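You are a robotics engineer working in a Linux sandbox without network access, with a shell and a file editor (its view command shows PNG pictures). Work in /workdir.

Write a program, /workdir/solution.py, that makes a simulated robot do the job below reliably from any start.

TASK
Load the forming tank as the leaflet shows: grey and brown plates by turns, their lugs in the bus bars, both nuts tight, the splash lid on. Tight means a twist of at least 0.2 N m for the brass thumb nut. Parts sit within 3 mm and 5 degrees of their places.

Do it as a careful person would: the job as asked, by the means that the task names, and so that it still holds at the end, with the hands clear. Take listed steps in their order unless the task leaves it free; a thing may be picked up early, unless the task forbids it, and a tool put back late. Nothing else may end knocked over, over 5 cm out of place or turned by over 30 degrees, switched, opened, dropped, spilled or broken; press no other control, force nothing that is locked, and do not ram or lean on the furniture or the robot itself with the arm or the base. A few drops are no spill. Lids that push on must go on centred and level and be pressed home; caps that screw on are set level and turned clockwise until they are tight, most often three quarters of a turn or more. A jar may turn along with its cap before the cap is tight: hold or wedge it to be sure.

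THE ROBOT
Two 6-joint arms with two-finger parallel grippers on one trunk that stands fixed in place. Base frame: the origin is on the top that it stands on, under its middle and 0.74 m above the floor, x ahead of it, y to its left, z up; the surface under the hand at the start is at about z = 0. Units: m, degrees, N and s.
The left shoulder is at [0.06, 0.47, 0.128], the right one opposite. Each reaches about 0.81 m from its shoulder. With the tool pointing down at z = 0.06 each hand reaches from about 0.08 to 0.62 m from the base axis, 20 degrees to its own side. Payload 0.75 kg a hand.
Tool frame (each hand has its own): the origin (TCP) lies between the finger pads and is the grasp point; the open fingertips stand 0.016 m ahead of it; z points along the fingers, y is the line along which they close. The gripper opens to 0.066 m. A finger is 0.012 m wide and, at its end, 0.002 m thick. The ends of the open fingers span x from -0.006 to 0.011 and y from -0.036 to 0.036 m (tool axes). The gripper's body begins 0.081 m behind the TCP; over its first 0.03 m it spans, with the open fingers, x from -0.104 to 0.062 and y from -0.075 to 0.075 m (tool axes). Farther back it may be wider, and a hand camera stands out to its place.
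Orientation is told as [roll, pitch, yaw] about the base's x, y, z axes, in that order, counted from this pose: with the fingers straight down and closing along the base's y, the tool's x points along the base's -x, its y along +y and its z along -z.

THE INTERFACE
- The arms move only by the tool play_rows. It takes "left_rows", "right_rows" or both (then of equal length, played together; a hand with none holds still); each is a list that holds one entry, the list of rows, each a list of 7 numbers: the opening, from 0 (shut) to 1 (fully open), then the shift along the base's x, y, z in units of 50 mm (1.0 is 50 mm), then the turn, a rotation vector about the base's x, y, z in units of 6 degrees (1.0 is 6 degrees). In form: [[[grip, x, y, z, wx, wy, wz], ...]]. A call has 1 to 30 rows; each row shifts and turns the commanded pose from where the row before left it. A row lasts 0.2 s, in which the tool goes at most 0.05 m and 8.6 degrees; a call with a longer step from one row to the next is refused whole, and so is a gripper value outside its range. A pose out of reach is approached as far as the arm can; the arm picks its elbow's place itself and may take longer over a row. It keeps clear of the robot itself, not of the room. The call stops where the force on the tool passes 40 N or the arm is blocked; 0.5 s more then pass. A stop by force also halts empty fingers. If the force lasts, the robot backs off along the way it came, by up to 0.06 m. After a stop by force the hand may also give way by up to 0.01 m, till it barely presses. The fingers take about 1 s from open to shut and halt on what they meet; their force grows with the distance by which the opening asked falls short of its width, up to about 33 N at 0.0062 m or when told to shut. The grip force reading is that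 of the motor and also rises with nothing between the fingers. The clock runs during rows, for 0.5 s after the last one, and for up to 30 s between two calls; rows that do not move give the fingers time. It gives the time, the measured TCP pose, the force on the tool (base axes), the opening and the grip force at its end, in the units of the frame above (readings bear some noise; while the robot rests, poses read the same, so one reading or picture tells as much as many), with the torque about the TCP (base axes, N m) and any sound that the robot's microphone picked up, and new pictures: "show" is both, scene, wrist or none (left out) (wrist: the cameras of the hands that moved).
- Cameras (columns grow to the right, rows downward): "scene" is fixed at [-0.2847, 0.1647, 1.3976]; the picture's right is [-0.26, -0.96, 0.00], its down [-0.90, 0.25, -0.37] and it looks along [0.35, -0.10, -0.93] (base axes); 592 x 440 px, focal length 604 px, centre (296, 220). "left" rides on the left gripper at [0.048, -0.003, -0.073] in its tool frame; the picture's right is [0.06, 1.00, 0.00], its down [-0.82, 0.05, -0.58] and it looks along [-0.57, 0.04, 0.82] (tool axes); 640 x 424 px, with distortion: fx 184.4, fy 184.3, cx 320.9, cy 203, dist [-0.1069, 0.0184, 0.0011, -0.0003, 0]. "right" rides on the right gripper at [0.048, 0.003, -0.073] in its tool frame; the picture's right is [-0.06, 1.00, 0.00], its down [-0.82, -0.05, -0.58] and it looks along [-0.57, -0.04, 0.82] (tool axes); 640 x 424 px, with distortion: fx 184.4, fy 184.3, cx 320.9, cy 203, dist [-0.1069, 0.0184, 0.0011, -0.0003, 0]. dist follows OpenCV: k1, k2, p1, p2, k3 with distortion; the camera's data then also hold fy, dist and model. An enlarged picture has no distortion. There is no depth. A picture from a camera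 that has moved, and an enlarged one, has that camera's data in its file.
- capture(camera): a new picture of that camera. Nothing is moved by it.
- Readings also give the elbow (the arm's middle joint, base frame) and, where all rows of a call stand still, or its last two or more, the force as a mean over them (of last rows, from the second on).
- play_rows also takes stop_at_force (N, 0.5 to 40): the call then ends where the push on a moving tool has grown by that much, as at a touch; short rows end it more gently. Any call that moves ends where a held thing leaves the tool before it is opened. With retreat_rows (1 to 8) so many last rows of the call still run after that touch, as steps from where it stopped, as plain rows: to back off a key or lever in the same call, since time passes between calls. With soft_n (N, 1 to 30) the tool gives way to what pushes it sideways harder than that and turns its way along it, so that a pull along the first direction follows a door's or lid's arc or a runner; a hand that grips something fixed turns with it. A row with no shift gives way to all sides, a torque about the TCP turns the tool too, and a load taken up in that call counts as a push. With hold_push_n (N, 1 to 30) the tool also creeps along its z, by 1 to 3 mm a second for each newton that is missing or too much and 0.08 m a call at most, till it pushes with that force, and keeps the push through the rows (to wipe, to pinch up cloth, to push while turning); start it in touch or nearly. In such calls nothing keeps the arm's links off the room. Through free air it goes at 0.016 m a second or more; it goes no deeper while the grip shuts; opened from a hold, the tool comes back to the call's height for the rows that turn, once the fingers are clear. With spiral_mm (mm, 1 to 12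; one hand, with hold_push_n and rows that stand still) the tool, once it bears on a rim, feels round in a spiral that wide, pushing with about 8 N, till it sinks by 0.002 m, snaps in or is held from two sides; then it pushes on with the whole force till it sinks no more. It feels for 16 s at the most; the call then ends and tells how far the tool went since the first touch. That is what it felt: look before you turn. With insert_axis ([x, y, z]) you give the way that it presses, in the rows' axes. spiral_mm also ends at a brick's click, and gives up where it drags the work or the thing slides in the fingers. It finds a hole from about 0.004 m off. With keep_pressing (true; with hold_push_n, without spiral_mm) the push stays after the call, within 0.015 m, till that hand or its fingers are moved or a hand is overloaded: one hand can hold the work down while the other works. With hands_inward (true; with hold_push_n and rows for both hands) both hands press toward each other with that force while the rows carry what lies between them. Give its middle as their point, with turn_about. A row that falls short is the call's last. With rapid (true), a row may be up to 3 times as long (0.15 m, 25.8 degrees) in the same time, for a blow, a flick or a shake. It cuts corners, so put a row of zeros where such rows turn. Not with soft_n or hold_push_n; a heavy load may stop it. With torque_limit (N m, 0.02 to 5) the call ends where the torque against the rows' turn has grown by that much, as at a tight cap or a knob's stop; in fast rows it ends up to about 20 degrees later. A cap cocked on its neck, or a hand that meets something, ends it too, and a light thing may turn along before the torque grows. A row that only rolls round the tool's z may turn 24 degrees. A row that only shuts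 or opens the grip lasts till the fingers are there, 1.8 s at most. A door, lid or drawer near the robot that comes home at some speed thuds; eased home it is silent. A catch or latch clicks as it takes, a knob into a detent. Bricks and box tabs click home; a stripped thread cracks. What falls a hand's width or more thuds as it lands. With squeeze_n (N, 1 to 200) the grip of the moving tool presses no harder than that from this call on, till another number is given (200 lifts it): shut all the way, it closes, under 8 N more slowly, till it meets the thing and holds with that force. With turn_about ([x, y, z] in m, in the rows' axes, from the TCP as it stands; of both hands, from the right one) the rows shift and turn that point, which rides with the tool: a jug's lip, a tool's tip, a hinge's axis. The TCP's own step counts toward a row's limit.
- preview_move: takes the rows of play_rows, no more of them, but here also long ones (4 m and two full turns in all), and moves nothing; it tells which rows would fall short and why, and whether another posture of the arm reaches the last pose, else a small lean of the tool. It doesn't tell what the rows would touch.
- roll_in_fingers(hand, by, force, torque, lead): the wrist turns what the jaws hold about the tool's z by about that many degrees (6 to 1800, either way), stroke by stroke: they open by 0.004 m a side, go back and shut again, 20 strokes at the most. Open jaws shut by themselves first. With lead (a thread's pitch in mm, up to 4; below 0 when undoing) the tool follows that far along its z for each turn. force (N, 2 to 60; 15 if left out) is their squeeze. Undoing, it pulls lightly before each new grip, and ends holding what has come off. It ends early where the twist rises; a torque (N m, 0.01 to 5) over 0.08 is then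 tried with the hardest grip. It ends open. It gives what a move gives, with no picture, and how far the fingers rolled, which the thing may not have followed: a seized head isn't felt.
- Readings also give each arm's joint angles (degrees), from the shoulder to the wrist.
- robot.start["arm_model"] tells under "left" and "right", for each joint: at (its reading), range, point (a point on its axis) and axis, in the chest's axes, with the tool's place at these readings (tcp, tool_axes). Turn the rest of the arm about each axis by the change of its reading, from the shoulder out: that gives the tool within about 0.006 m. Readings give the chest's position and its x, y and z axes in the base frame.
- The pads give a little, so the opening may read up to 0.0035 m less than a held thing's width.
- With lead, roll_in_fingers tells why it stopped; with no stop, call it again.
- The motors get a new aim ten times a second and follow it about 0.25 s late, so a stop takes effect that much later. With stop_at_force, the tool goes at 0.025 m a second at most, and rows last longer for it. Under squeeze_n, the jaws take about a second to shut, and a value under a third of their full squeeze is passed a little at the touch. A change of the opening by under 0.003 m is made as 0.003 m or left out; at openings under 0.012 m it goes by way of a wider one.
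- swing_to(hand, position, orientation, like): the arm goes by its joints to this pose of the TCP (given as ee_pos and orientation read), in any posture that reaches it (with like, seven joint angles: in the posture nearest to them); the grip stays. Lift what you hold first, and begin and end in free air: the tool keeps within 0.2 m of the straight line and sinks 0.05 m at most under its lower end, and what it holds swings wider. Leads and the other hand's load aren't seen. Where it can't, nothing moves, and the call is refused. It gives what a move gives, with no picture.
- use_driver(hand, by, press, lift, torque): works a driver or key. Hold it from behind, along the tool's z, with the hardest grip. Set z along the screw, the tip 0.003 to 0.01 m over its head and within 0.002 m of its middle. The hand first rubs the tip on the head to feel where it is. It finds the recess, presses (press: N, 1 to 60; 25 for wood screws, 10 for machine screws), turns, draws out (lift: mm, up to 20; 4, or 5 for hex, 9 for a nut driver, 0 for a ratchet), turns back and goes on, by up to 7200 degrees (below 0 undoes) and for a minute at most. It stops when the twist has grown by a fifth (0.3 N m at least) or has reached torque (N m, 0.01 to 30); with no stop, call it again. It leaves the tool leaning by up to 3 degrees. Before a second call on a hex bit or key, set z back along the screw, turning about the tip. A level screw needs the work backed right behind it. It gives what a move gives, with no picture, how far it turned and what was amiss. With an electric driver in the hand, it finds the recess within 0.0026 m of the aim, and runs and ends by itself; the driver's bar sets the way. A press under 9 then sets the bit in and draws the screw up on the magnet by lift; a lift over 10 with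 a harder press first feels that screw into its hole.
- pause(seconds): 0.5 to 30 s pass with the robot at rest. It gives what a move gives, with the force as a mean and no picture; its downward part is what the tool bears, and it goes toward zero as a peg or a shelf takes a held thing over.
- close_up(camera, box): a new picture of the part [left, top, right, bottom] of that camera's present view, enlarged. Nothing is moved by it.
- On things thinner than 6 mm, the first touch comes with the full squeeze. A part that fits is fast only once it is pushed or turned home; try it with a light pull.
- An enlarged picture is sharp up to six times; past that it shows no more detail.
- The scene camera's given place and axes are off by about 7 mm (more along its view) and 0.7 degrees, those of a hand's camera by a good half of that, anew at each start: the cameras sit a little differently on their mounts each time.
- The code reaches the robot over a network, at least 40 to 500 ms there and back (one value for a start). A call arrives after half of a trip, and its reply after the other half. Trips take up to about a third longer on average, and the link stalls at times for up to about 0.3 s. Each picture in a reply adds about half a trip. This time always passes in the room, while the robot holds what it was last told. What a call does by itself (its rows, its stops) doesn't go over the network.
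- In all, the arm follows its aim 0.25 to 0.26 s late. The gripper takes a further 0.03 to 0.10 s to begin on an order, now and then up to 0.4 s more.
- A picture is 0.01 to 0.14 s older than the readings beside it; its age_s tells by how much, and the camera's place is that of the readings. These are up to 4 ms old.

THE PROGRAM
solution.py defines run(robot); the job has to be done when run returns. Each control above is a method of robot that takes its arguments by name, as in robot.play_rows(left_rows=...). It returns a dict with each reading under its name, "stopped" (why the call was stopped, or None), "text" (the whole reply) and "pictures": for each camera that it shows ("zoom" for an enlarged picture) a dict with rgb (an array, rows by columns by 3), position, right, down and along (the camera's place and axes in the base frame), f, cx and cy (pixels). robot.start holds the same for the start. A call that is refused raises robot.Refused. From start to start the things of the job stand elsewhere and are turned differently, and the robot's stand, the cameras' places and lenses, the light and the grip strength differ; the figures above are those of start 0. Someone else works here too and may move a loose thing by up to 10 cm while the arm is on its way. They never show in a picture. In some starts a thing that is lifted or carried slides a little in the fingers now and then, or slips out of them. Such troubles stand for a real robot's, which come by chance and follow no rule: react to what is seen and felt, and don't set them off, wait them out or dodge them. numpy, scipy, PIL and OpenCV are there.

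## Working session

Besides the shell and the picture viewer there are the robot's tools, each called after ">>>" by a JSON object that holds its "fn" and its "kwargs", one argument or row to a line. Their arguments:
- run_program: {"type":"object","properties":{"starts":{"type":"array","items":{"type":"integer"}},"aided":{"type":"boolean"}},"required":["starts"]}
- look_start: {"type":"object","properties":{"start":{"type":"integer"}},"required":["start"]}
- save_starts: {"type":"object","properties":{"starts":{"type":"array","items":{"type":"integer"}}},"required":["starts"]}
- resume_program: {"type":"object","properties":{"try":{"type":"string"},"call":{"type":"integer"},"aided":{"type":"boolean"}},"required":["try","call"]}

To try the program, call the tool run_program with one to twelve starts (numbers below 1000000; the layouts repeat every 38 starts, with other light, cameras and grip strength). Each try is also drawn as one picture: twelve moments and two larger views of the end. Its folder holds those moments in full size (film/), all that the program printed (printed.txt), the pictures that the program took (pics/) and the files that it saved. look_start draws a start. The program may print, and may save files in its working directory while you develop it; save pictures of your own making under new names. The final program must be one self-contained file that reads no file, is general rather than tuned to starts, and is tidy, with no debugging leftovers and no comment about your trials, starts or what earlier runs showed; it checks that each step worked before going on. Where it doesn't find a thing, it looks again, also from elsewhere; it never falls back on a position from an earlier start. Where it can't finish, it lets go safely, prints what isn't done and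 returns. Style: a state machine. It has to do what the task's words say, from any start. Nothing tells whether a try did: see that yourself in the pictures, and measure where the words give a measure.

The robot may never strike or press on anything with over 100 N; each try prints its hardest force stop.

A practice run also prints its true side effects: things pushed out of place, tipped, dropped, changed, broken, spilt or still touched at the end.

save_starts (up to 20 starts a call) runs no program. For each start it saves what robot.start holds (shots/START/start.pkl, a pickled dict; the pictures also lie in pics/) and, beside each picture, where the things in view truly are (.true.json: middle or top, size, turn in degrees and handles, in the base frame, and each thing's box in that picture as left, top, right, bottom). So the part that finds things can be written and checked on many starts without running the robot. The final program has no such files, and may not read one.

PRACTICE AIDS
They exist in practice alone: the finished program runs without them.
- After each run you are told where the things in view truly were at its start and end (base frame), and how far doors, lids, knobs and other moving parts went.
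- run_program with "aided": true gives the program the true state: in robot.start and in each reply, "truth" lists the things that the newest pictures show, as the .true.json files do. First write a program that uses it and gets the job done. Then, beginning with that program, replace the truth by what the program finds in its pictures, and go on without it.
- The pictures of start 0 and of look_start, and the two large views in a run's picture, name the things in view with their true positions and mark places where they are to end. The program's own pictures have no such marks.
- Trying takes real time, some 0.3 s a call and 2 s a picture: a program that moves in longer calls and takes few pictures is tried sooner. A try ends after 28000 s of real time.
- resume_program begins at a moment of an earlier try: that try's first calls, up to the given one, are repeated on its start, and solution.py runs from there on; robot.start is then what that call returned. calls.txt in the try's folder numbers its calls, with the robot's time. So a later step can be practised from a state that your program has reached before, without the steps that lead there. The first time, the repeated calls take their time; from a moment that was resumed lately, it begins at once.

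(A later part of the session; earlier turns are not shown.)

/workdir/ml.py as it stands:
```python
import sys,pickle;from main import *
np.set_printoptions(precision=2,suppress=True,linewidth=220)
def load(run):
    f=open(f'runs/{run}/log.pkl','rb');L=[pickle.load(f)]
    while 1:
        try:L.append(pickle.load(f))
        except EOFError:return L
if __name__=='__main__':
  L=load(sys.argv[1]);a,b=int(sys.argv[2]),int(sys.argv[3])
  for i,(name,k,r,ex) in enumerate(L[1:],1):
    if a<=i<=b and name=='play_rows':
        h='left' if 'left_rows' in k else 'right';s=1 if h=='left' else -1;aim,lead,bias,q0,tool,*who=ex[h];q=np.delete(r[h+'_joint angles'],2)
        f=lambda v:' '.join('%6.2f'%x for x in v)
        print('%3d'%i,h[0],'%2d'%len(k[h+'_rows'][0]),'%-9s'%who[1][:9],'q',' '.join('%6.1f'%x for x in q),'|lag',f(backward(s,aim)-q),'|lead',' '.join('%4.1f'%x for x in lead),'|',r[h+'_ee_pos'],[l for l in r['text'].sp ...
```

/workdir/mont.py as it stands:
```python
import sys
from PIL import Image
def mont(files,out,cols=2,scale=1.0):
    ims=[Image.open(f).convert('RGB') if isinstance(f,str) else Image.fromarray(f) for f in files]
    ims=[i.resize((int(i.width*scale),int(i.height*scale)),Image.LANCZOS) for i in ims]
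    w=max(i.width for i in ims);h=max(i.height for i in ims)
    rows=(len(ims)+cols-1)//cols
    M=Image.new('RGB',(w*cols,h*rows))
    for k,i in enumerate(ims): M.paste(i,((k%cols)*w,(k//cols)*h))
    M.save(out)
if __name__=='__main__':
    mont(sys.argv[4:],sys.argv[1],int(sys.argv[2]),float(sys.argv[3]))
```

>>> {"fn": "run_program", "kwargs": {
  "starts": [74,68,52,58,61,48,39,54,56,43,47,51],
  "aided": true
}}

```text
start 74: the program ran to its end; ended at 1009 s after 539 calls; force stops 0; side effects: none; picture: runs/023_start74/film.png
truly, at the start (base frame, m): small negative plate middle [0.255, 0.356, 0.058], turned -90.0 degrees; small negative plate middle [0.255, 0.325, 0.058], turned 90.0 degrees; small negative plate middle [0.255, 0.288, 0.058], turned -90.0 degrees; small negative plate middle [0.255, 0.254, 0.058], turned 90.0 degrees; small negative plate middle [0.255, 0.223, 0.058], turned -90.0 degrees; small positive plate middle [0.255, -0.171, 0.058], turned -90.0 degrees; small positive plate middle [0.255, -0.202, 0.058], turned 90.0 degrees; small positive plate middle [0.255, -0.239, 0.058], turned -90.0 degrees; small positive plate middle [0.255, -0.273, 0.058], turned 90.0 degrees; red bus bar middle [0.012, -0.207, 0.008], turned 46.0 degrees; blue bus bar middle [0.103, 0.283, 0.008], turned 65.0 degrees; splash lid middle [0.119, -0.017, 0.02], turned -108.0 degrees; brass thumb nut middle [0.228, -0.348, 0.008], turned -172.0 degrees; brass thumb nut middle [0.428, -0.315, 0.008], turned -81.0 degrees; tank leaflet middle [0.508, 0.028, 0.133], turned -88.0 degrees
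truly, at the end (base frame, m): small negative plate middle [0.261, -0.034, 0.06], turned -90.0 degrees; small negative plate middle [0.261, 0.094, 0.06], turned -90.0 degrees; small negative plate middle [0.261, 0.029, 0.06], turned -90.0 degrees; small negative plate middle [0.261, 0.061, 0.06], turned -90.0 degrees; small negative plate middle [0.261, -0.002, 0.06], turned -90.0 degrees; small positive plate middle [0.259, 0.014, 0.06], turned 90.0 degrees; small positive plate middle [0.26, 0.046, 0.06], turned 90.0 degrees; small positive plate middle [0.259, -0.018, 0.06], turned 90.0 degrees; small positive plate middle [0.261, 0.077, 0.06], turned 90.0 degrees; red bus bar middle [0.233, 0.03, 0.111], turned 90.0 degrees; blue bus bar middle [0.287, 0.03, 0.111], turned 90.0 degrees; splash lid middle [0.261, 0.028, 0.112], turned -90.0 degrees; brass thumb nut middle [0.233, -0.061, 0.126], turned 146.0 degrees; brass thumb nut middle [0.287, 0.121, 0.126], turned -36.0 degrees; tank leaflet middle [0.508, 0.028, 0.133], turned -88.0 degrees
[43 95s] The hand is found afresh right 0.46 0.57 [ 0.2  2.1  4.  -1.2  0.2 -0.1]
[539 1009s] The tank is loaded.
real 1860 s, in calls 1563 s, cpu 151 s, calls 539, cal [261.82  29.01  -0.24  -0.46   0.05  -0.22   0.57   0.18   1.76  -0.24   0.44  -1.09  -0.08   1.4   -0.99]

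start 68: the program ran to its end; ended at 937 s after 547 calls; force stops 0; side effects: none; picture: runs/023_start68/film.png
truly, at the start (base frame, m): small negative plate middle [0.255, 0.306, 0.058], turned -90.0 degrees; small negative plate middle [0.255, 0.275, 0.058], turned 90.0 degrees; small negative plate middle [0.255, 0.238, 0.058], turned -90.0 degrees; small negative plate middle [0.255, 0.204, 0.058], turned 90.0 degrees; small negative plate middle [0.255, 0.173, 0.058], turned -90.0 degrees; small positive plate middle [0.255, -0.221, 0.058], turned -90.0 degrees; small positive plate middle [0.255, -0.252, 0.058], turned 90.0 degrees; small positive plate middle [0.255, -0.289, 0.058], turned -90.0 degrees; small positive plate middle [0.255, -0.323, 0.058], turned 90.0 degrees; red bus bar middle [0.009, -0.178, 0.008], turned 144.0 degrees; blue bus bar middle [0.074, 0.204, 0.008], turned -38.0 degrees; splash lid middle [0.136, 0.008, 0.02], turned -81.0 degrees; brass thumb nut middle [0.166, -0.371, 0.008], turned -64.0 degrees; brass thumb nut middle [0.474, -0.248, 0.008], turned -39.0 degrees; tank leaflet middle [0.503, 0.026, 0.133], turned -93.0 degrees
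truly, at the end (base frame, m): small negative plate middle [0.261, -0.021, 0.06], turned -90.0 degrees; small negative plate middle [0.259, 0.044, 0.06], turned -90.0 degrees; small negative plate middle [0.26, -0.052, 0.06], turned -90.0 degrees; small negative plate middle [0.26, 0.011, 0.06], turned -90.0 degrees; small negative plate middle [0.26, -0.084, 0.06], turned -90.0 degrees; small positive plate middle [0.26, -0.036, 0.06], turned 90.0 degrees; small positive plate middle [0.26, -0.004, 0.06], turned 90.0 degrees; small positive plate middle [0.26, -0.068, 0.06], turned 90.0 degrees; small positive plate middle [0.26, 0.028, 0.06], turned 90.0 degrees; red bus bar middle [0.233, -0.02, 0.111], turned 90.0 degrees; blue bus bar middle [0.287, -0.02, 0.111], turned -90.0 degrees; splash lid middle [0.26, -0.02, 0.112], turned -90.0 degrees; brass thumb nut middle [0.233, -0.111, 0.126], turned 52.0 degrees; brass thumb nut middle [0.287, 0.071, 0.126], turned -85.0 degrees; tank leaflet middle [0.503, 0.026, 0.133], turned -93.0 degrees
[419 718s] Trouble: the fingers do not get down to the brass nut
[547 937s] The tank is loaded.
real 1772 s, in calls 1482 s, cpu 146 s, calls 547, cal [265.93 -20.62  -0.02  -0.36  -0.28  -0.53   0.94  -1.07  -1.45  -0.1    0.23  -0.3   -0.51  -0.96  -0.45]

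start 52: the program ran to its end; ended at 969 s after 551 calls; force stops 0; side effects: none; picture: runs/023_start52/film.png
truly, at the start (base frame, m): small negative plate middle [0.305, 0.356, 0.058], turned -90.0 degrees; small negative plate middle [0.305, 0.325, 0.058], turned 90.0 degrees; small negative plate middle [0.305, 0.288, 0.058], turned -90.0 degrees; small negative plate middle [0.305, 0.254, 0.058], turned 90.0 degrees; small negative plate middle [0.305, 0.223, 0.058], turned -90.0 degrees; small positive plate middle [0.305, -0.171, 0.058], turned -90.0 degrees; small positive plate middle [0.305, -0.202, 0.058], turned 90.0 degrees; small positive plate middle [0.305, -0.239, 0.058], turned -90.0 degrees; small positive plate middle [0.305, -0.273, 0.058], turned 90.0 degrees; red bus bar middle [0.109, -0.139, 0.008], turned 108.0 degrees; blue bus bar middle [0.18, 0.334, 0.008], turned 71.0 degrees; splash lid middle [0.197, 0.132, 0.02], turned -80.0 degrees; brass thumb nut middle [0.179, -0.371, 0.008], turned 31.0 degrees; brass thumb nut middle [0.316, -0.359, 0.008], turned -130.0 degrees; tank leaflet middle [0.539, 0.043, 0.133], turned -107.0 degrees
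truly, at the end (base frame, m): small negative plate middle [0.31, 0.03, 0.06], turned -90.0 degrees; small negative plate middle [0.309, 0.094, 0.06], turned -90.0 degrees; small negative plate middle [0.31, -0.034, 0.06], turned -90.0 degrees; small negative plate middle [0.311, 0.061, 0.06], turned -90.0 degrees; small negative plate middle [0.31, -0.002, 0.06], turned -90.0 degrees; small positive plate middle [0.311, 0.014, 0.06], turned 90.0 degrees; small positive plate middle [0.31, 0.046, 0.06], turned 90.0 degrees; small positive plate middle [0.31, -0.018, 0.06], turned 90.0 degrees; small positive plate middle [0.309, 0.078, 0.06], turned 90.0 degrees; red bus bar middle [0.283, 0.03, 0.111], turned 90.0 degrees; blue bus bar middle [0.337, 0.03, 0.111], turned -90.0 degrees; splash lid middle [0.31, 0.029, 0.112], turned -90.0 degrees; brass thumb nut middle [0.283, -0.061, 0.126], turned 95.0 degrees; brass thumb nut middle [0.337, 0.121, 0.126], turned -115.0 degrees; tank leaflet middle [0.539, 0.043, 0.133], turned -107.0 degrees
[11 23s] The hand is found afresh left 0.47 0.54 [-0.6 -5.7  0.7  1.9 -0.3  0.1]
[281 509s] Trouble: the red bar was missed by the fingers
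[551 969s] The tank is loaded.
real 1823 s, in calls 1526 s, cpu 147 s, calls 551, cal [316.04  29.55   0.42  -2.24  -0.33   0.06   4.54  -0.22   0.14   0.23   0.1   -0.35  -0.52  -1.89  -3.15]

start 58: the program ran to its end; ended at 1047 s after 611 calls; force stops 0; side effects: none; picture: runs/023_start58/film.png
truly, at the start (base frame, m): small negative plate middle [0.305, 0.257, 0.058], turned -90.0 degrees; small negative plate middle [0.305, 0.225, 0.058], turned 90.0 degrees; small negative plate middle [0.305, 0.189, 0.058], turned -90.0 degrees; small negative plate middle [0.305, 0.155, 0.058], turned 90.0 degrees; small negative plate middle [0.305, 0.123, 0.058], turned -90.0 degrees; small positive plate middle [0.305, -0.27, 0.058], turned -90.0 degrees; small positive plate middle [0.305, -0.302, 0.058], turned 90.0 degrees; small positive plate middle [0.305, -0.338, 0.058], turned -90.0 degrees; small positive plate middle [0.305, -0.372, 0.058], turned 90.0 degrees; red bus bar middle [0.036, -0.274, 0.008], turned 136.0 degrees; blue bus bar middle [0.086, 0.189, 0.008], turned 81.0 degrees; splash lid middle [0.17, -0.028, 0.02], turned -106.0 degrees; brass thumb nut middle [0.402, -0.417, 0.008], turned -116.0 degrees; brass thumb nut middle [0.425, -0.358, 0.008], turned 163.0 degrees
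truly, at the end (base frame, m): small negative plate middle [0.311, -0.039, 0.06], turned -90.0 degrees; small negative plate middle [0.311, -0.006, 0.06], turned -90.0 degrees; small negative plate middle [0.311, -0.102, 0.06], turned -90.0 degrees; small negative plate middle [0.31, -0.07, 0.06], turned -90.0 degrees; small negative plate middle [0.309, -0.134, 0.06], turned -90.0 degrees; small positive plate middle [0.309, -0.086, 0.06], turned 90.0 degrees; small positive plate middle [0.31, -0.054, 0.06], turned 90.0 degrees; small positive plate middle [0.31, -0.118, 0.06], turned 90.0 degrees; small positive plate middle [0.309, -0.021, 0.06], turned 90.0 degrees; red bus bar middle [0.283, -0.07, 0.111], turned 90.0 degrees; blue bus bar middle [0.337, -0.07, 0.111], turned 90.0 degrees; splash lid middle [0.311, -0.069, 0.112], turned -90.0 degrees; brass thumb nut middle [0.337, 0.021, 0.126], turned -44.0 degrees; brass thumb nut middle [0.283, -0.161, 0.126], turned -115.0 degrees; tank leaflet middle [0.593, 0.023, 0.133], turned -94.0 degrees
[12 28s] The hand is found afresh left 0.49 0.57 [ 0.  -7.   2.1  2.3  0.   0.1]
[611 1047s] The tank is loaded.
real 2026 s, in calls 1672 s, cpu 181 s, calls 611, cal [305.02 -70.12   0.2   -0.29  -0.38  -0.32   0.08   2.43  -1.52   0.24   0.48  -0.73  -1.17   2.43   4.19]

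start 61: the program ran to its end; ended at 932 s after 552 calls; force stops 0; side effects: none; picture: runs/023_start61/film.png
truly, at the start (base frame, m): small negative plate middle [0.305, 0.307, 0.058], turned -90.0 degrees; small negative plate middle [0.305, 0.275, 0.058], turned 90.0 degrees; small negative plate middle [0.305, 0.239, 0.058], turned -90.0 degrees; small negative plate middle [0.305, 0.205, 0.058], turned 90.0 degrees; small negative plate middle [0.305, 0.173, 0.058], turned -90.0 degrees; small positive plate middle [0.305, -0.22, 0.058], turned -90.0 degrees; small positive plate middle [0.305, -0.252, 0.058], turned 90.0 degrees; small positive plate middle [0.305, -0.288, 0.058], turned -90.0 degrees; small positive plate middle [0.305, -0.322, 0.058], turned 90.0 degrees; red bus bar middle [0.091, -0.278, 0.008], turned -106.0 degrees; blue bus bar middle [0.097, 0.216, 0.008], turned -51.0 degrees; splash lid middle [0.187, -0.036, 0.02], turned -76.0 degrees; brass thumb nut middle [0.228, -0.382, 0.008], turned -63.0 degrees; brass thumb nut middle [0.394, -0.354, 0.008], turned -143.0 degrees; tank leaflet middle [0.594, 0.119, 0.133], turned -95.0 degrees
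truly, at the end (base frame, m): small negative plate middle [0.311, 0.011, 0.06], turned -90.0 degrees; small negative plate middle [0.31, 0.044, 0.06], turned -90.0 degrees; small negative plate middle [0.31, -0.053, 0.06], turned -90.0 degrees; small negative plate middle [0.311, -0.02, 0.06], turned -90.0 degrees; small negative plate middle [0.31, -0.084, 0.06], turned -90.0 degrees; small positive plate middle [0.31, -0.035, 0.06], turned 90.0 degrees; small positive plate middle [0.311, -0.004, 0.06], turned 90.0 degrees; small positive plate middle [0.311, -0.068, 0.06], turned 90.0 degrees; small positive plate middle [0.31, 0.028, 0.06], turned 90.0 degrees; red bus bar middle [0.283, -0.02, 0.111], turned -90.0 degrees; blue bus bar middle [0.338, -0.02, 0.111], turned -90.0 degrees; splash lid middle [0.309, -0.02, 0.112], turned -90.0 degrees; brass thumb nut middle [0.283, -0.111, 0.126], turned -73.0 degrees; brass thumb nut middle [0.337, 0.071, 0.126], turned -103.0 degrees; tank leaflet middle [0.594, 0.119, 0.133], turned -95.0 degrees
[552 932s] The tank is loaded.
real 1779 s, in calls 1478 s, cpu 148 s, calls 552, cal [309.66 -20.09   0.18  -1.15  -0.77   0.26   2.62   0.55  -0.95   0.04   0.1   -0.65  -0.31   0.77  -0.8 ]

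start 48: the program ran to its end; ended at 688 s after 362 calls; force stops 0; side effects: none; picture: runs/023_start48/film.png
truly, at the start (base frame, m): small negative plate middle [0.205, 0.357, 0.058], turned -90.0 degrees; small negative plate middle [0.205, 0.325, 0.058], turned 90.0 degrees; small negative plate middle [0.205, 0.289, 0.058], turned -90.0 degrees; small negative plate middle [0.205, 0.255, 0.058], turned 90.0 degrees; small negative plate middle [0.205, 0.223, 0.058], turned -90.0 degrees; small positive plate middle [0.205, -0.17, 0.058], turned -90.0 degrees; small positive plate middle [0.205, -0.202, 0.058], turned 90.0 degrees; small positive plate middle [0.205, -0.238, 0.058], turned -90.0 degrees; small positive plate middle [0.205, -0.272, 0.058], turned 90.0 degrees; red bus bar middle [0.05, -0.216, 0.008], turned -58.0 degrees; blue bus bar middle [0.007, 0.254, 0.008], turned -47.0 degrees; splash lid middle [0.108, -0.011, 0.02], turned -81.0 degrees; brass thumb nut middle [0.257, -0.344, 0.008], turned -59.0 degrees; brass thumb nut middle [0.307, -0.339, 0.008], turned 19.0 degrees; tank leaflet middle [0.421, -0.047, 0.133], turned -104.0 degrees
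truly, at the end (base frame, m): small negative plate middle [0.211, 0.03, 0.06], turned -90.0 degrees; small negative plate middle [0.21, 0.094, 0.06], turned -90.0 degrees; small negative plate middle [0.211, -0.002, 0.06], turned -90.0 degrees; small negative plate middle [0.21, 0.062, 0.06], turned -90.0 degrees; small negative plate middle [0.211, -0.034, 0.06], turned -90.0 degrees; small positive plate middle [0.211, 0.014, 0.06], turned 90.0 degrees; small positive plate middle [0.21, 0.046, 0.06], turned 90.0 degrees; small positive plate middle [0.209, -0.018, 0.06], turned 90.0 degrees; small positive plate middle [0.211, 0.077, 0.06], turned 90.0 degrees; red bus bar middle [0.144, 0.06, 0.008], turned -90.0 degrees; blue bus bar middle [0.237, 0.031, 0.111], turned -90.0 degrees; splash lid middle [0.057, -0.007, 0.02], turned -106.0 degrees; brass thumb nut middle [0.257, -0.344, 0.008], turned -59.0 degrees; brass thumb nut middle [0.307, -0.339, 0.008], turned 19.0 degrees; tank leaflet middle [0.421, -0.047, 0.133], turned -104.0 degrees
[39 76s] Trouble: the grey plate is not seen at its place
[307 557s] SLID 10 0.28 0.42 [-48.    0.6 -16.4   0.  -10.9  -0.1]
  STOPPED 312 play_rows stopped in row 4 (right hand): the arm was blocked; the commanded pose is now the measured one
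[325 590s] SLID 3.5 0.3 0.34 [-10.4  -1.5   4.1   0.   -2.5  -0.8]
[325 590s] Trouble: the red bar is not seen in the hand
[328 594s] SLID 10 0.23 0.32 [-18.5  -0.7  10.4   0.  -25.5  -0. ]
[328 594s] Trouble: the red bar is not seen in the hand
  STOPPED 329 play_rows stopped in row 5 (right hand): the held thing left the tool; the commanded pose is now the measured one
[329 599s] Trouble: the red bar has slipped from the fingers
[349 628s] Trouble: no grip leads to the red bar
[352 640s] Trouble: no grip leads to the red bar
[355 653s] Trouble: no grip leads to the red bar
[358 665s] Trouble: no grip leads to the red bar
[361 677s] Trouble: no grip leads to the red bar
[362 688s] Not done: red bar, nut on the blue bar, nut on the red bar, splash lid
real 1360 s, in calls 1083 s, cpu 161 s, calls 362, cal [212.09  30.38  -0.19  -0.2    0.28  -0.44  -0.06   0.18  -1.34  -1.34  -0.22  -0.58   3.08   0.71   0.31]

start 39: the program ran to its end; ended at 1055 s after 677 calls; force stops 0; side effects: none; picture: runs/023_start39/film.png
truly, at the start (base frame, m): small negative plate middle [0.305, 0.256, 0.058], turned -90.0 degrees; small negative plate middle [0.305, 0.225, 0.058], turned 90.0 degrees; small negative plate middle [0.305, 0.188, 0.058], turned -90.0 degrees; small negative plate middle [0.305, 0.154, 0.058], turned 90.0 degrees; small negative plate middle [0.305, 0.123, 0.058], turned -90.0 degrees; small positive plate middle [0.305, -0.271, 0.058], turned -90.0 degrees; small positive plate middle [0.305, -0.302, 0.058], turned 90.0 degrees; small positive plate middle [0.305, -0.339, 0.058], turned -90.0 degrees; small positive plate middle [0.305, -0.373, 0.058], turned 90.0 degrees; red bus bar middle [0.172, -0.337, 0.008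], turned 76.0 degrees; blue bus bar middle [0.162, 0.272, 0.008], turned -116.0 degrees; splash lid middle [0.195, -0.103, 0.02], turned 86.0 degrees; brass thumb nut middle [0.252, -0.458, 0.008], turned -166.0 degrees; brass thumb nut middle [0.401, -0.429, 0.008], turned -104.0 degrees; tank leaflet middle [0.56, -0.044, 0.133], turned -79.0 degrees
truly, at the end (base frame, m): small negative plate middle [0.309, -0.038, 0.06], turned -90.0 degrees; small negative plate middle [0.311, -0.006, 0.06], turned -90.0 degrees; small negative plate middle [0.311, -0.102, 0.06], turned -90.0 degrees; small negative plate middle [0.309, -0.07, 0.06], turned -90.0 degrees; small negative plate middle [0.31, -0.134, 0.06], turned -90.0 degrees; small positive plate middle [0.31, -0.054, 0.06], turned 90.0 degrees; small positive plate middle [0.309, -0.086, 0.06], turned 90.0 degrees; small positive plate middle [0.31, -0.118, 0.06], turned 90.0 degrees; small positive plate middle [0.309, -0.023, 0.06], turned 90.0 degrees; red bus bar middle [0.282, -0.07, 0.111], turned -90.0 degrees; blue bus bar middle [0.337, -0.07, 0.111], turned 90.0 degrees; splash lid middle [0.311, -0.069, 0.112], turned 90.0 degrees; brass thumb nut middle [0.283, -0.161, 0.126], turned -163.0 degrees; brass thumb nut middle [0.337, 0.021, 0.126], turned -41.0 degrees; tank leaflet middle [0.56, -0.044, 0.133], turned -79.0 degrees
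  STOPPED 163 play_rows stopped in row 6 (right hand): the held thing left the tool; the commanded pose is now the measured one
[163 269s] Trouble: the grey plate has slipped from the fingers
  STOPPED 224 play_rows stopped in row 4 (left hand): the held thing left the tool; the commanded pose is now the measured one
[224 373s] Trouble: the grey plate has slipped from the fingers
[356 576s] Trouble: the blue bar is gone from where it lay
[677 1055s] The tank is loaded.
real 2069 s, in calls 1695 s, cpu 207 s, calls 677, cal [305.43 -70.12  -0.62   1.5    0.31  -0.77  -2.93   0.08  -2.36  -0.42   0.57  -0.74  -0.48   3.57  -0.15]

start 54: the program ran to its end; ended at 224 s after 97 calls; force stops 0; side effects: none; picture: runs/023_start54/film.png
truly, at the start (base frame, m): small negative plate middle [0.305, 0.256, 0.058], turned -90.0 degrees; small negative plate middle [0.305, 0.225, 0.058], turned 90.0 degrees; small negative plate middle [0.305, 0.188, 0.058], turned -90.0 degrees; small negative plate middle [0.305, 0.154, 0.058], turned 90.0 degrees; small negative plate middle [0.305, 0.123, 0.058], turned -90.0 degrees; small positive plate middle [0.305, -0.271, 0.058], turned -90.0 degrees; small positive plate middle [0.305, -0.302, 0.058], turned 90.0 degrees; small positive plate middle [0.305, -0.339, 0.058], turned -90.0 degrees; small positive plate middle [0.305, -0.373, 0.058], turned 90.0 degrees; red bus bar middle [0.087, -0.193, 0.008], turned -59.0 degrees; blue bus bar middle [0.151, 0.174, 0.008], turned 68.0 degrees; splash lid middle [0.194, -0.027, 0.02], turned -98.0 degrees; brass thumb nut middle [0.275, -0.528, 0.008], turned 37.0 degrees; brass thumb nut middle [0.393, -0.452, 0.008], turned 138.0 degrees
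truly, at the end (base frame, m): small negative plate middle [0.305, 0.256, 0.058], turned -90.0 degrees; small negative plate middle [0.305, 0.225, 0.058], turned 90.0 degrees; small negative plate middle [0.305, 0.188, 0.058], turned -90.0 degrees; small negative plate middle [0.305, 0.154, 0.058], turned 90.0 degrees; small negative plate middle [0.411, 0.113, 0.001], turned 112.0 degrees; small positive plate middle [0.305, -0.271, 0.058], turned -90.0 degrees; small positive plate middle [0.305, -0.302, 0.058], turned 90.0 degrees; small positive plate middle [0.305, -0.339, 0.058], turned -90.0 degrees; small positive plate middle [0.305, -0.373, 0.058], turned 90.0 degrees; red bus bar middle [0.087, -0.193, 0.008], turned -59.0 degrees; blue bus bar middle [0.151, 0.174, 0.008], turned 68.0 degrees; splash lid middle [0.194, -0.027, 0.02], turned -98.0 degrees; brass thumb nut middle [0.275, -0.528, 0.008], turned 37.0 degrees; brass thumb nut middle [0.393, -0.452, 0.008], turned 138.0 degrees; tank leaflet middle [0.605, -0.001, 0.133], turned -94.0 degrees
[4 6s] Trouble: the left hand does not see the tank
[31 79s] Trouble: the grey plate has slipped from the fingers
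[43 94s] Trouble: the grey plate is not found
[51 111s] Trouble: the grey plate is not found
[66 151s] Trouble: the grey plate was missed by the fingers
[78 168s] Trouble: the grey plate is not found
[86 188s] Trouble: the grey plate is not found
[96 210s] Trouble: the grey plate is not found
[97 224s] Not done: grey plate in slot 9, grey plate in slot 7, grey plate in slot 5, grey plate in slot 3, grey plate in slot 1, brown plate in slot 2, brown plate in slot 4, brown plate in slot 6, brown plate in slot 8, blue bar, red bar, nut on the blue bar, nut on the red bar, splash lid
real 510 s, in calls 254 s, cpu 114 s, calls 97, cal [311.47 -73.32   0.06  -2.9   -1.3    0.9    8.06  -1.2    0.64   0.01  -0.17   0.05  -0.94  -0.5    2.11]

start 56: the program ran to its end; ended at 938 s after 596 calls; force stops 0; side effects: none; picture: runs/023_start56/film.png
truly, at the start (base frame, m): small negative plate middle [0.255, 0.356, 0.058], turned -90.0 degrees; small negative plate middle [0.255, 0.325, 0.058], turned 90.0 degrees; small negative plate middle [0.255, 0.288, 0.058], turned -90.0 degrees; small negative plate middle [0.255, 0.254, 0.058], turned 90.0 degrees; small negative plate middle [0.255, 0.223, 0.058], turned -90.0 degrees; small positive plate middle [0.255, -0.171, 0.058], turned -90.0 degrees; small positive plate middle [0.255, -0.202, 0.058], turned 90.0 degrees; small positive plate middle [0.255, -0.239, 0.058], turned -90.0 degrees; small positive plate middle [0.255, -0.273, 0.058], turned 90.0 degrees; red bus bar middle [0.086, -0.301, 0.008], turned -28.0 degrees; blue bus bar middle [0.023, 0.2, 0.008], turned -13.0 degrees; splash lid middle [0.162, 0.002, 0.02], turned -86.0 degrees; brass thumb nut middle [0.216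, -0.34, 0.008], turned -152.0 degrees; brass thumb nut middle [0.313, -0.336, 0.008], turned -117.0 degrees; tank leaflet middle [0.522, -0.025, 0.133], turned -100.0 degrees
truly, at the end (base frame, m): small negative plate middle [0.259, 0.03, 0.06], turned -90.0 degrees; small negative plate middle [0.26, 0.094, 0.06], turned -90.0 degrees; small negative plate middle [0.26, -0.034, 0.06], turned -90.0 degrees; small negative plate middle [0.259, 0.061, 0.06], turned -90.0 degrees; small negative plate middle [0.261, -0.003, 0.06], turned -90.0 degrees; small positive plate middle [0.261, 0.014, 0.06], turned 90.0 degrees; small positive plate middle [0.261, 0.046, 0.06], turned 90.0 degrees; small positive plate middle [0.261, -0.018, 0.06], turned 90.0 degrees; small positive plate middle [0.26, 0.078, 0.06], turned 90.0 degrees; red bus bar middle [0.233, 0.03, 0.111], turned 90.0 degrees; blue bus bar middle [0.287, 0.029, 0.111], turned -90.0 degrees; splash lid middle [0.259, 0.029, 0.112], turned -90.0 degrees; brass thumb nut middle [0.233, -0.061, 0.126], turned 64.0 degrees; brass thumb nut middle [0.287, 0.121, 0.126], turned -115.0 degrees; tank leaflet middle [0.522, -0.025, 0.133], turned -100.0 degrees
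[12 22s] The hand is found afresh left 0.49 0.56 [ 1.1 -5.9  0.6  1.9  0.3 -0. ]
  STOPPED 124 play_rows stopped in row 4 (left hand): the held thing left the tool; the commanded pose is now the measured one
[124 199s] Trouble: the grey plate has slipped from the fingers
  STOPPED 233 play_rows stopped in row 4 (right hand): the held thing left the tool; the commanded pose is now the measured one
[233 376s] Trouble: the brown plate has slipped from the fingers
[447 713s] Trouble: the brass nut is gone from where it lay
[565 901s] Trouble: the green lid is not seen in the hand
[596 938s] The tank is loaded.
real 1827 s, in calls 1521 s, cpu 162 s, calls 596, cal [262.87  30.53  -0.18  -0.08   0.29  -0.63  -0.95   0.28  -0.03  -0.73  -0.53  -0.28   2.28  -0.66  -1.94]

start 43: the program ran to its end; ended at 1196 s after 616 calls; force stops 0; side effects: none; picture: runs/023_start43/film.png
truly, at the start (base frame, m): small negative plate middle [0.305, 0.306, 0.058], turned -90.0 degrees; small negative plate middle [0.305, 0.275, 0.058], turned 90.0 degrees; small negative plate middle [0.305, 0.238, 0.058], turned -90.0 degrees; small negative plate middle [0.305, 0.204, 0.058], turned 90.0 degrees; small negative plate middle [0.305, 0.173, 0.058], turned -90.0 degrees; small positive plate middle [0.305, -0.221, 0.058], turned -90.0 degrees; small positive plate middle [0.305, -0.252, 0.058], turned 90.0 degrees; small positive plate middle [0.305, -0.289, 0.058], turned -90.0 degrees; small positive plate middle [0.305, -0.323, 0.058], turned 90.0 degrees; red bus bar middle [0.095, -0.251, 0.008], turned 116.0 degrees; blue bus bar middle [0.102, 0.132, 0.008], turned 85.0 degrees; splash lid middle [0.162, 0.01, 0.02], turned 93.0 degrees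; brass thumb nut middle [0.22, -0.475, 0.008], turned 72.0 degrees; brass thumb nut middle [0.214, -0.357, 0.008], turned -175.0 degrees; tank leaflet middle [0.516, -0.017, 0.133], turned -100.0 degrees
truly, at the end (base frame, m): small negative plate middle [0.31, 0.011, 0.06], turned -90.0 degrees; small negative plate middle [0.311, 0.044, 0.06], turned -90.0 degrees; small negative plate middle [0.309, -0.053, 0.06], turned -90.0 degrees; small negative plate middle [0.31, -0.021, 0.06], turned -90.0 degrees; small negative plate middle [0.31, -0.084, 0.06], turned -90.0 degrees; small positive plate middle [0.31, -0.036, 0.06], turned 90.0 degrees; small positive plate middle [0.309, -0.004, 0.06], turned 90.0 degrees; small positive plate middle [0.311, -0.068, 0.06], turned 90.0 degrees; small positive plate middle [0.31, 0.028, 0.06], turned 90.0 degrees; red bus bar middle [0.282, -0.02, 0.111], turned 90.0 degrees; blue bus bar middle [0.338, -0.02, 0.111], turned 90.0 degrees; splash lid middle [0.311, -0.019, 0.112], turned 90.0 degrees; brass thumb nut middle [0.283, -0.111, 0.126], turned 157.0 degrees; brass thumb nut middle [0.337, 0.071, 0.126], turned 77.0 degrees; tank leaflet middle [0.516, -0.017, 0.133], turned -100.0 degrees
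[11 25s] The hand is found afresh left 0.44 0.55 [ 0.4 -6.4  1.9  2.1  0.2  0.1]
  STOPPED 412 play_rows stopped in row 5 (left hand): the arm was blocked (hand on something outside); the commanded pose is now the measured one
[451 886s] Trouble: the brass nut is gone from where it lay
[616 1196s] The tank is loaded.
real 2059 s, in calls 1760 s, cpu 157 s, calls 616, cal [311.28 -22.81  -0.5    0.14   0.73  -0.95   0.89  -0.98   1.97  -0.16   0.65  -0.9   -1.53   1.89   2.49]

start 47: the program ran to its end; ended at 922 s after 576 calls; force stops 0; side effects: none; picture: runs/023_start47/film.png
truly, at the start (base frame, m): small negative plate middle [0.305, 0.356, 0.058], turned -90.0 degrees; small negative plate middle [0.305, 0.325, 0.058], turned 90.0 degrees; small negative plate middle [0.305, 0.288, 0.058], turned -90.0 degrees; small negative plate middle [0.305, 0.254, 0.058], turned 90.0 degrees; small negative plate middle [0.305, 0.223, 0.058], turned -90.0 degrees; small positive plate middle [0.305, -0.171, 0.058], turned -90.0 degrees; small positive plate middle [0.305, -0.202, 0.058], turned 90.0 degrees; small positive plate middle [0.305, -0.239, 0.058], turned -90.0 degrees; small positive plate middle [0.305, -0.273, 0.058], turned 90.0 degrees; red bus bar middle [0.123, -0.169, 0.008], turned 122.0 degrees; blue bus bar middle [0.091, 0.221, 0.008], turned -122.0 degrees; splash lid middle [0.219, 0.119, 0.02], turned -94.0 degrees; brass thumb nut middle [0.289, -0.345, 0.008], turned 38.0 degrees; brass thumb nut middle [0.45, -0.361, 0.008], turned -103.0 degrees; tank leaflet middle [0.544, -0.032, 0.133], turned -85.0 degrees
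truly, at the end (base frame, m): small negative plate middle [0.31, 0.029, 0.06], turned -90.0 degrees; small negative plate middle [0.311, 0.093, 0.06], turned -90.0 degrees; small negative plate middle [0.31, -0.035, 0.06], turned -90.0 degrees; small negative plate middle [0.31, 0.062, 0.06], turned -90.0 degrees; small negative plate middle [0.311, -0.003, 0.06], turned -90.0 degrees; small positive plate middle [0.311, 0.014, 0.06], turned 90.0 degrees; small positive plate middle [0.31, 0.046, 0.06], turned 90.0 degrees; small positive plate middle [0.309, -0.018, 0.06], turned 90.0 degrees; small positive plate middle [0.311, 0.077, 0.06], turned 90.0 degrees; red bus bar middle [0.283, 0.03, 0.111], turned 90.0 degrees; blue bus bar middle [0.336, 0.03, 0.111], turned -90.0 degrees; splash lid middle [0.31, 0.029, 0.112], turned -90.0 degrees; brass thumb nut middle [0.283, -0.061, 0.126], turned 110.0 degrees; brass thumb nut middle [0.337, 0.121, 0.126], turned -73.0 degrees; tank leaflet middle [0.544, -0.032, 0.133], turned -85.0 degrees
[535 865s] Trouble: the green lid is gone from where it lay
[562 900s] SLID 3.5 0.76 0.8 [ 1.   0.  -2.  -0.1  0.3  0.1]
[576 922s] The tank is loaded.
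real 1874 s, in calls 1573 s, cpu 160 s, calls 576, cal [312.35  26.    -0.64   0.04   0.01  -0.66   0.89  -0.99   0.41  -0.08   0.25  -0.82  -1.79   1.82   3.18]

start 51: the program ran to its end; ended at 238 s after 94 calls; force stops 0; side effects: none; picture: runs/023_start51/film.png
truly, at the start (base frame, m): small negative plate middle [0.255, 0.356, 0.058], turned -90.0 degrees; small negative plate middle [0.255, 0.325, 0.058], turned 90.0 degrees; small negative plate middle [0.255, 0.288, 0.058], turned -90.0 degrees; small negative plate middle [0.255, 0.254, 0.058], turned 90.0 degrees; small negative plate middle [0.255, 0.223, 0.058], turned -90.0 degrees; small positive plate middle [0.255, -0.171, 0.058], turned -90.0 degrees; small positive plate middle [0.255, -0.202, 0.058], turned 90.0 degrees; small positive plate middle [0.255, -0.239, 0.058], turned -90.0 degrees; small positive plate middle [0.255, -0.273, 0.058], turned 90.0 degrees; red bus bar middle [0.071, -0.233, 0.008], turned -85.0 degrees; blue bus bar middle [0.089, 0.255, 0.008], turned 111.0 degrees; splash lid middle [0.111, 0.044, 0.02], turned -103.0 degrees; brass thumb nut middle [0.2, -0.328, 0.008], turned 180.0 degrees; brass thumb nut middle [0.251, -0.373, 0.008], turned 129.0 degrees; tank leaflet middle [0.506, 0.152, 0.133], turned -83.0 degrees
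truly, at the end (base frame, m): small negative plate middle [0.35, 0.094, 0.006], turned 0.0 degrees; small negative plate middle [0.255, 0.325, 0.058], turned 90.0 degrees; small negative plate middle [0.255, 0.288, 0.058], turned -90.0 degrees; small negative plate middle [0.255, 0.254, 0.058], turned 90.0 degrees; small negative plate middle [0.255, 0.223, 0.058], turned -90.0 degrees; small positive plate middle [0.255, -0.171, 0.058], turned -90.0 degrees; small positive plate middle [0.255, -0.202, 0.058], turned 90.0 degrees; small positive plate middle [0.255, -0.239, 0.058], turned -90.0 degrees; small positive plate middle [0.255, -0.273, 0.058], turned 90.0 degrees; red bus bar middle [0.071, -0.233, 0.008], turned -85.0 degrees; blue bus bar middle [0.089, 0.255, 0.008], turned 111.0 degrees; splash lid middle [0.111, 0.044, 0.02], turned -103.0 degrees; brass thumb nut middle [0.2, -0.328, 0.008], turned 180.0 degrees; brass thumb nut middle [0.251, -0.373, 0.008], turned 129.0 degrees; tank leaflet middle [0.506, 0.152, 0.133], turned -83.0 degrees
  STOPPED 25 play_rows stopped in row 16 (left hand): the held thing left the tool; the commanded pose is now the measured one
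[25 70s] Trouble: the grey plate has slipped from the fingers
[37 87s] Trouble: the grey plate is not found
[47 111s] Trouble: the grey plate is not found
[55 134s] Trouble: the grey plate is not found
[65 158s] Trouble: the grey plate is not found
[75 181s] Trouble: the grey plate is not found
[83 202s] Trouble: the grey plate is not found
[93 224s] Trouble: the grey plate is not found
[94 238s] Not done: grey plate in slot 9, grey plate in slot 7, grey plate in slot 5, grey plate in slot 3, grey plate in slot 1, brown plate in slot 2, brown plate in slot 4, brown plate in slot 6, brown plate in slot 8, blue bar, red bar, nut on the blue bar, nut on the red bar, splash lid
real 556 s, in calls 270 s, cpu 128 s, calls 94, cal [259.71  27.77  -0.33   1.86   0.82  -0.85  -3.15   0.23   2.91   1.79   1.23  -1.19  -5.28   2.01   2.18]
```

```bash
cd /workdir
cat tl.py; head -c 1500 runs/023_start54/log.txt | cut -c1-150; echo; echo ----; sed -n '/MOVE right red bar/,/no grip/p' runs/023_start48/log.txt | head -30 | cut -c1-150
```

```text
import sys,numpy as np
from ml import load
L=load(sys.argv[1]);a,b=int(sys.argv[2]),int(sys.argv[3]);key=sys.argv[4] if len(sys.argv)>4 else None
for i,(name,k,r,ex) in enumerate(L[1:],1):
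    if a<=i<=b:
        h='left' if 'left_rows' in k or k.get('camera')=='left' else 'right'
        print(i,name[:5],h[0],len(k.get(h+'_rows',[[]])[0]),ex[h][5:],'t',r.get('t'),r.get(h+'_ee_pos'),r.get(h+'_orientation'),'F',r.get(h+'_wrist_force'),'w',r.get(h+'_grip_width'),r.get(h+'_grip_force'),[l for l in r['text'].split('\n') if 'sound' in l or 'heard' in l or 'reach' in l],[(t['centre'],t['yaw'],t.get('tilt')) for t in r.get('truth') or [] if key and key in t['name'] and abs(t['centre'][2]-.059)>.002] if name!='play_rows' else '')
[4 6s] Trouble: the left hand does not see the tank
[8 13s] leaflet [0.91 0.83] [297.  69.   0.] [86. -0.  0.]
[16 34s] grey 1.22
[16 34s] grey -0.94
[16 34s] grey 1.24
[16 34s] grey -0.78
[16 34s] grey 0.59
[16 34s] count 0.85 0.97
[16 34s] count 0.85 1.0
[16 34s] count 0.81 1.0
[16 34s] count 0.77 0.99
[16 34s] count 0.73 0.92
[23 44s] brown -0.79
[23 44s] brown 0.72
[23 44s] brown -0.99
[23 44s] brown 1.21
[23 44s] count 0.73 0.94
[23 44s] count 0.79 0.89
[23 44s] count 0.86 0.95
[23 44s] count 0.83 0.94
[23 44s] MOVE left grey plate -> grey plate in slot 1 19.4 [  0. -28.   0.] 0 14
[29 74s] grip 0.0017 [-0.7 -0.1 -2.   0.1 -0.2 -0.1]
[31 79s] Trouble: the grey plate has slipped from the fingers
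[43 94s] Trouble: the grey plate is not found
[51 111s] Trouble: the grey plate is not found
[61 132s]   landing 0.46 0.84 [-7. 49. 70.] [179.  -1.   2.]
[61 132s]   landing 0.45 0.84 [-7. 49. 70.] [179.  -1.   2.]
[61 132s] grey 0.82
[61 132s] MOVE right grey plate -> grey plate in slot 9 7.9 [0. 0. 0.] 0 10
[66 151s] grip 0.0 [ 1.1 -0.5  1.  -0.1 -0.4 -0.1]
[66 151s] Trouble: the grey plate was missed by the fingers
[78 168s] Trouble: the grey plate is not found
[86 188s] Trouble: the grey plate is not found
[96 210s] Trouble: the grey plate is not found
[97 224s] Not done: grey plate in slot 9, grey plate in slot 7, grey plate in slot 5, grey plate in slot 3, grey plate in slot 1, brown plate in slot 

----
[297 538s] MOVE right red bar -> red bar 0.0 [90.  0.  0.] 0 40
[299 542s] confirm 0.55 0.74 0 [-0.2  3.5  1.  -0.   0.1 -0.7]
[302 548s] grip 0.0159 [-0.2 -0.1  1.2 -0.   0.3  0.5]
[307 557s] SLID 10 0.28 0.42 [-48.    0.6 -16.4   0.  -10.9  -0.1]
[307 557s] miss [-22.3 -41.3 -14.   11.1   0.8   0. ]
[316 573s] miss [-21.8 -37.1  -6.8   0.4  -0.1  -0.2]
[325 590s] SLID 3.5 0.3 0.34 [-10.4  -1.5   4.1   0.   -2.5  -0.8]
[325 590s] Trouble: the red bar is not seen in the hand
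[328 594s] SLID 10 0.23 0.32 [-18.5  -0.7  10.4   0.  -25.5  -0. ]
[328 594s] Trouble: the red bar is not seen in the hand
[328 594s] detour [-0.04 -0.2   0.17]
[329 599s] Trouble: the red bar has slipped from the fingers
[349 628s] Trouble: no grip leads to the red bar
```

```bash
cd /workdir; python3 tl.py 023_start48 298 313 "red bus" | cut -c1-210; python3 mont.py v/a.png 2 1 runs/023_start48/fits/0299.jpg runs/023_start48/fits/0306.jpg runs/023_start48/fits/0307.jpg runs/023_start48/fits/0316.jpg
```

```text
298 play_ r 10 ('go', 'travel') t 541.9 [0.0528, -0.2156, 0.0659] [-2.5, 1.9, 124.7] F [-0.3, -0.1, 3.7] w 0.04 0.0 [] 
299 captu r 0 ('look', 'fetch') t None None None F None w None None [] [([0.073, -0.262, 0.008], -59.0, 0)]
300 play_ r 4 ('go', 'settle') t 544.5 [0.0478, -0.2166, 0.0389] [-2.6, 1.6, 124.0] F [0.0, 1.0, 2.9] w 0.04 0.1 [] 
301 play_ r 3 ('go', 'fetch') t 546.0 [0.0476, -0.2163, 0.0187] [-2.5, 1.2, 124.7] F [-0.2, -0.2, 3.2] w 0.04 0.0 [] 
302 play_ r 2 ('grip', 'fetch') t 547.6 [0.0478, -0.2168, 0.0176] [-2.1, 1.2, 124.8] F [-0.1, 1.5, 6.9] w 0.0159 23.3 [] 
303 play_ r 5 ('go', 'carry') t 549.4 [0.0494, -0.2159, 0.0622] [-2.0, 1.5, 124.3] F [0.6, 0.7, -8.6] w 0.0159 23.1 [] 
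304 play_ r 15 ('go', 'travel') t 553.3 [0.1625, 0.0362, 0.1542] [-2.6, 0.2, 91.7] F [-4.0, 3.4, 0.2] w 0.0166 22.8 [] 
305 play_ l 14 ('go', 'travel') t 556.9 [0.2153, 0.2505, 0.2427] [-0.4, -0.2, 1.0] F [-1.4, 3.3, -3.3] w 0.0659 0.0 [] 
306 close r 0 ('look', 'watch') t None None None F None w None None [] [([0.158, 0.005, 0.102], -97.0, 58)]
307 close l 0 ('look', 'watch') t None None None F None w None None [] [([0.158, 0.005, 0.101], -97.0, 58)]
308 play_ r 7 ('go', 'settle') t 561.4 [0.1623, 0.0499, 0.144] [-3.1, 9.7, 91.4] F [-8.6, 1.2, -0.7] w 0.0172 23.3 [] 
309 play_ r 6 ('go', 'settle') t 563.4 [0.1618, 0.0426, 0.1394] [-2.8, 12.4, 92.1] F [-14.2, -8.7, -0.1] w 0.0172 22.9 [] 
310 play_ r 7 ('go', 'settle') t 565.6 [0.1624, 0.0473, 0.1456] [-3.1, 11.0, 91.5] F [-15.3, -7.0, -8.4] w 0.0172 23.5 [] 
311 play_ r 6 ('go', 'settle') t 567.6 [0.1623, 0.0462, 0.1413] [-2.9, 11.2, 91.5] F [-18.1, 10.1, 13.3] w 0.0172 22.9 [] 
312 play_ r 6 ('go', 'settle') t 569.0 [0.1587, 0.0469, 0.1408] [-2.6, 11.2, 91.7] F [-1.3, 3.8, -1.1] w 0.0163 22.2 [] 
313 play_ r 6 ('go', 'settle') t 571.1 [0.1576, 0.0472, 0.1453] [-2.8, 10.6, 91.8] F [-2.7, 18.3, -3.3] w 0.016 23.1 [] 
```

View /workdir/v/a.png

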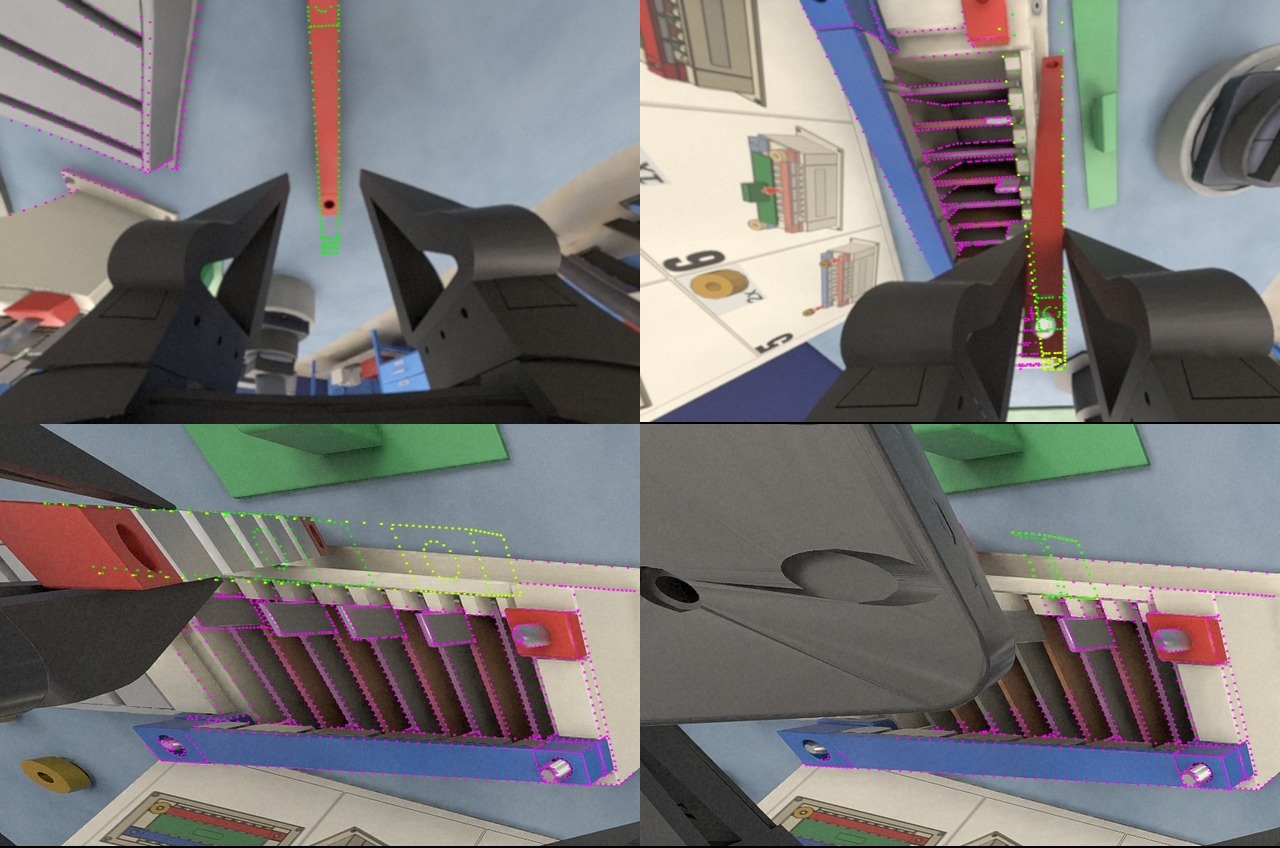

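```bash
cd /workdir; cat > mv.py <<'E'
import sys,glob,numpy as np
from ml import load
# when did loose things move relative to the hand?
for d in sorted(sum((glob.glob(f'runs/{r}_*') for r in sys.argv[1:]),[])):
    L=load(d[5:]);last={};pos={};t=0
    for i,(name,k,r,ex) in enumerate(L[1:],1):
        for h in('left','right'):
            if r.get(h+'_ee_pos'): pos[h]=np.array(r[h+'_ee_pos'])
        t=r.get('t') or t
        tr=r.get('truth') or []
        if name=='play_rows': continue
        for key in('blue bus','red bus','splash','brass'):
            P=[(np.array(x['centre']),x['yaw']) for x in tr if key in x['name'] and x['centre'][2]<.025]
            for p,yaw in P:
                old=last.setdefault(key,[])
                if len(old)<(2 if key=='brass' else 1) and all(np.linalg.norm(p-o[0])>.02 for o in old): old.append([p,yaw,i,t]);continue
                h=min(pos,key=lambda h:np.linalg.norm(pos[h]-p))
                o=min(old,key=lambda o:np.linalg.norm(p-o[0])+(1 if any(np.linalg.norm(q-o[0])<.003 for q,_ in P if q is not p) else 0))
                v=p-o[0]
                if np.linalg.norm(v)>.004:
                    c,s=np.cos(np.radians(o[1])),np.sin(np.radians(o[1]))
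                    print(d[5:],key,'calls',o[2],i,'t',o[3],t,'along %.0f across %.0f'%((v[0]*c+v[1]*s)*1e3,(-v[0]*s+v[1]*c)*1e3),'dyaw',yaw-o[1],ex[h][6],'hand z %.0f'%(pos[h][2]*1e3))
                o[:]=p,yaw,i,t
E
python3 mv.py 023 022 | cut -c1-130
```

```text
022_start33 brass calls 317 320 t 603.5 613.7 along 29 across 51 dyaw -7.0 fetch hand z 64
022_start36 blue bus calls 280 283 t 451.2 459.4 along 38 across 18 dyaw 0.0 fetch hand z 65
022_start36 blue bus calls 283 284 t 459.4 459.4 along 46 across 19 dyaw -1.0 fetch hand z 65
022_start36 blue bus calls 296 307 t 488.9 509.7 along -92 across -127 dyaw 19.0 search hand z 209
022_start36 blue bus calls 462 658 t 676.0 896.9 along -29 across 10 dyaw -1.0 fetch hand z 69
023_start43 brass calls 427 451 t 841.5 885.6 along 6 across -56 dyaw -11.0 fetch hand z 63
023_start47 splash calls 517 535 t 842.6 865.2 along -63 across -18 dyaw -1.0 fetch hand z 87
023_start47 splash calls 535 539 t 865.2 873.1 along -23 across -7 dyaw 0.0 search hand z 219
023_start48 red bus calls 297 299 t 538.1 541.9 along 51 across -5 dyaw -1.0 fetch hand z 66
023_start48 red bus calls 299 335 t 541.9 609.1 along -239 across 227 dyaw -31.0 search hand z 217
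023_start48 splash calls 328 335 t 594.1 609.1 along -12 across -50 dyaw -25.0 search hand z 217
023_start52 red bus calls 278 286 t 504.0 517.8 along 43 across -45 dyaw 1.0 search hand z 221
023_start56 brass calls 435 447 t 692.8 712.6 along 58 across 33 dyaw -11.0 fetch hand z 64
023_start56 brass calls 447 451 t 712.6 718.8 along 4 across 4 dyaw 0.0 search hand z 216
```

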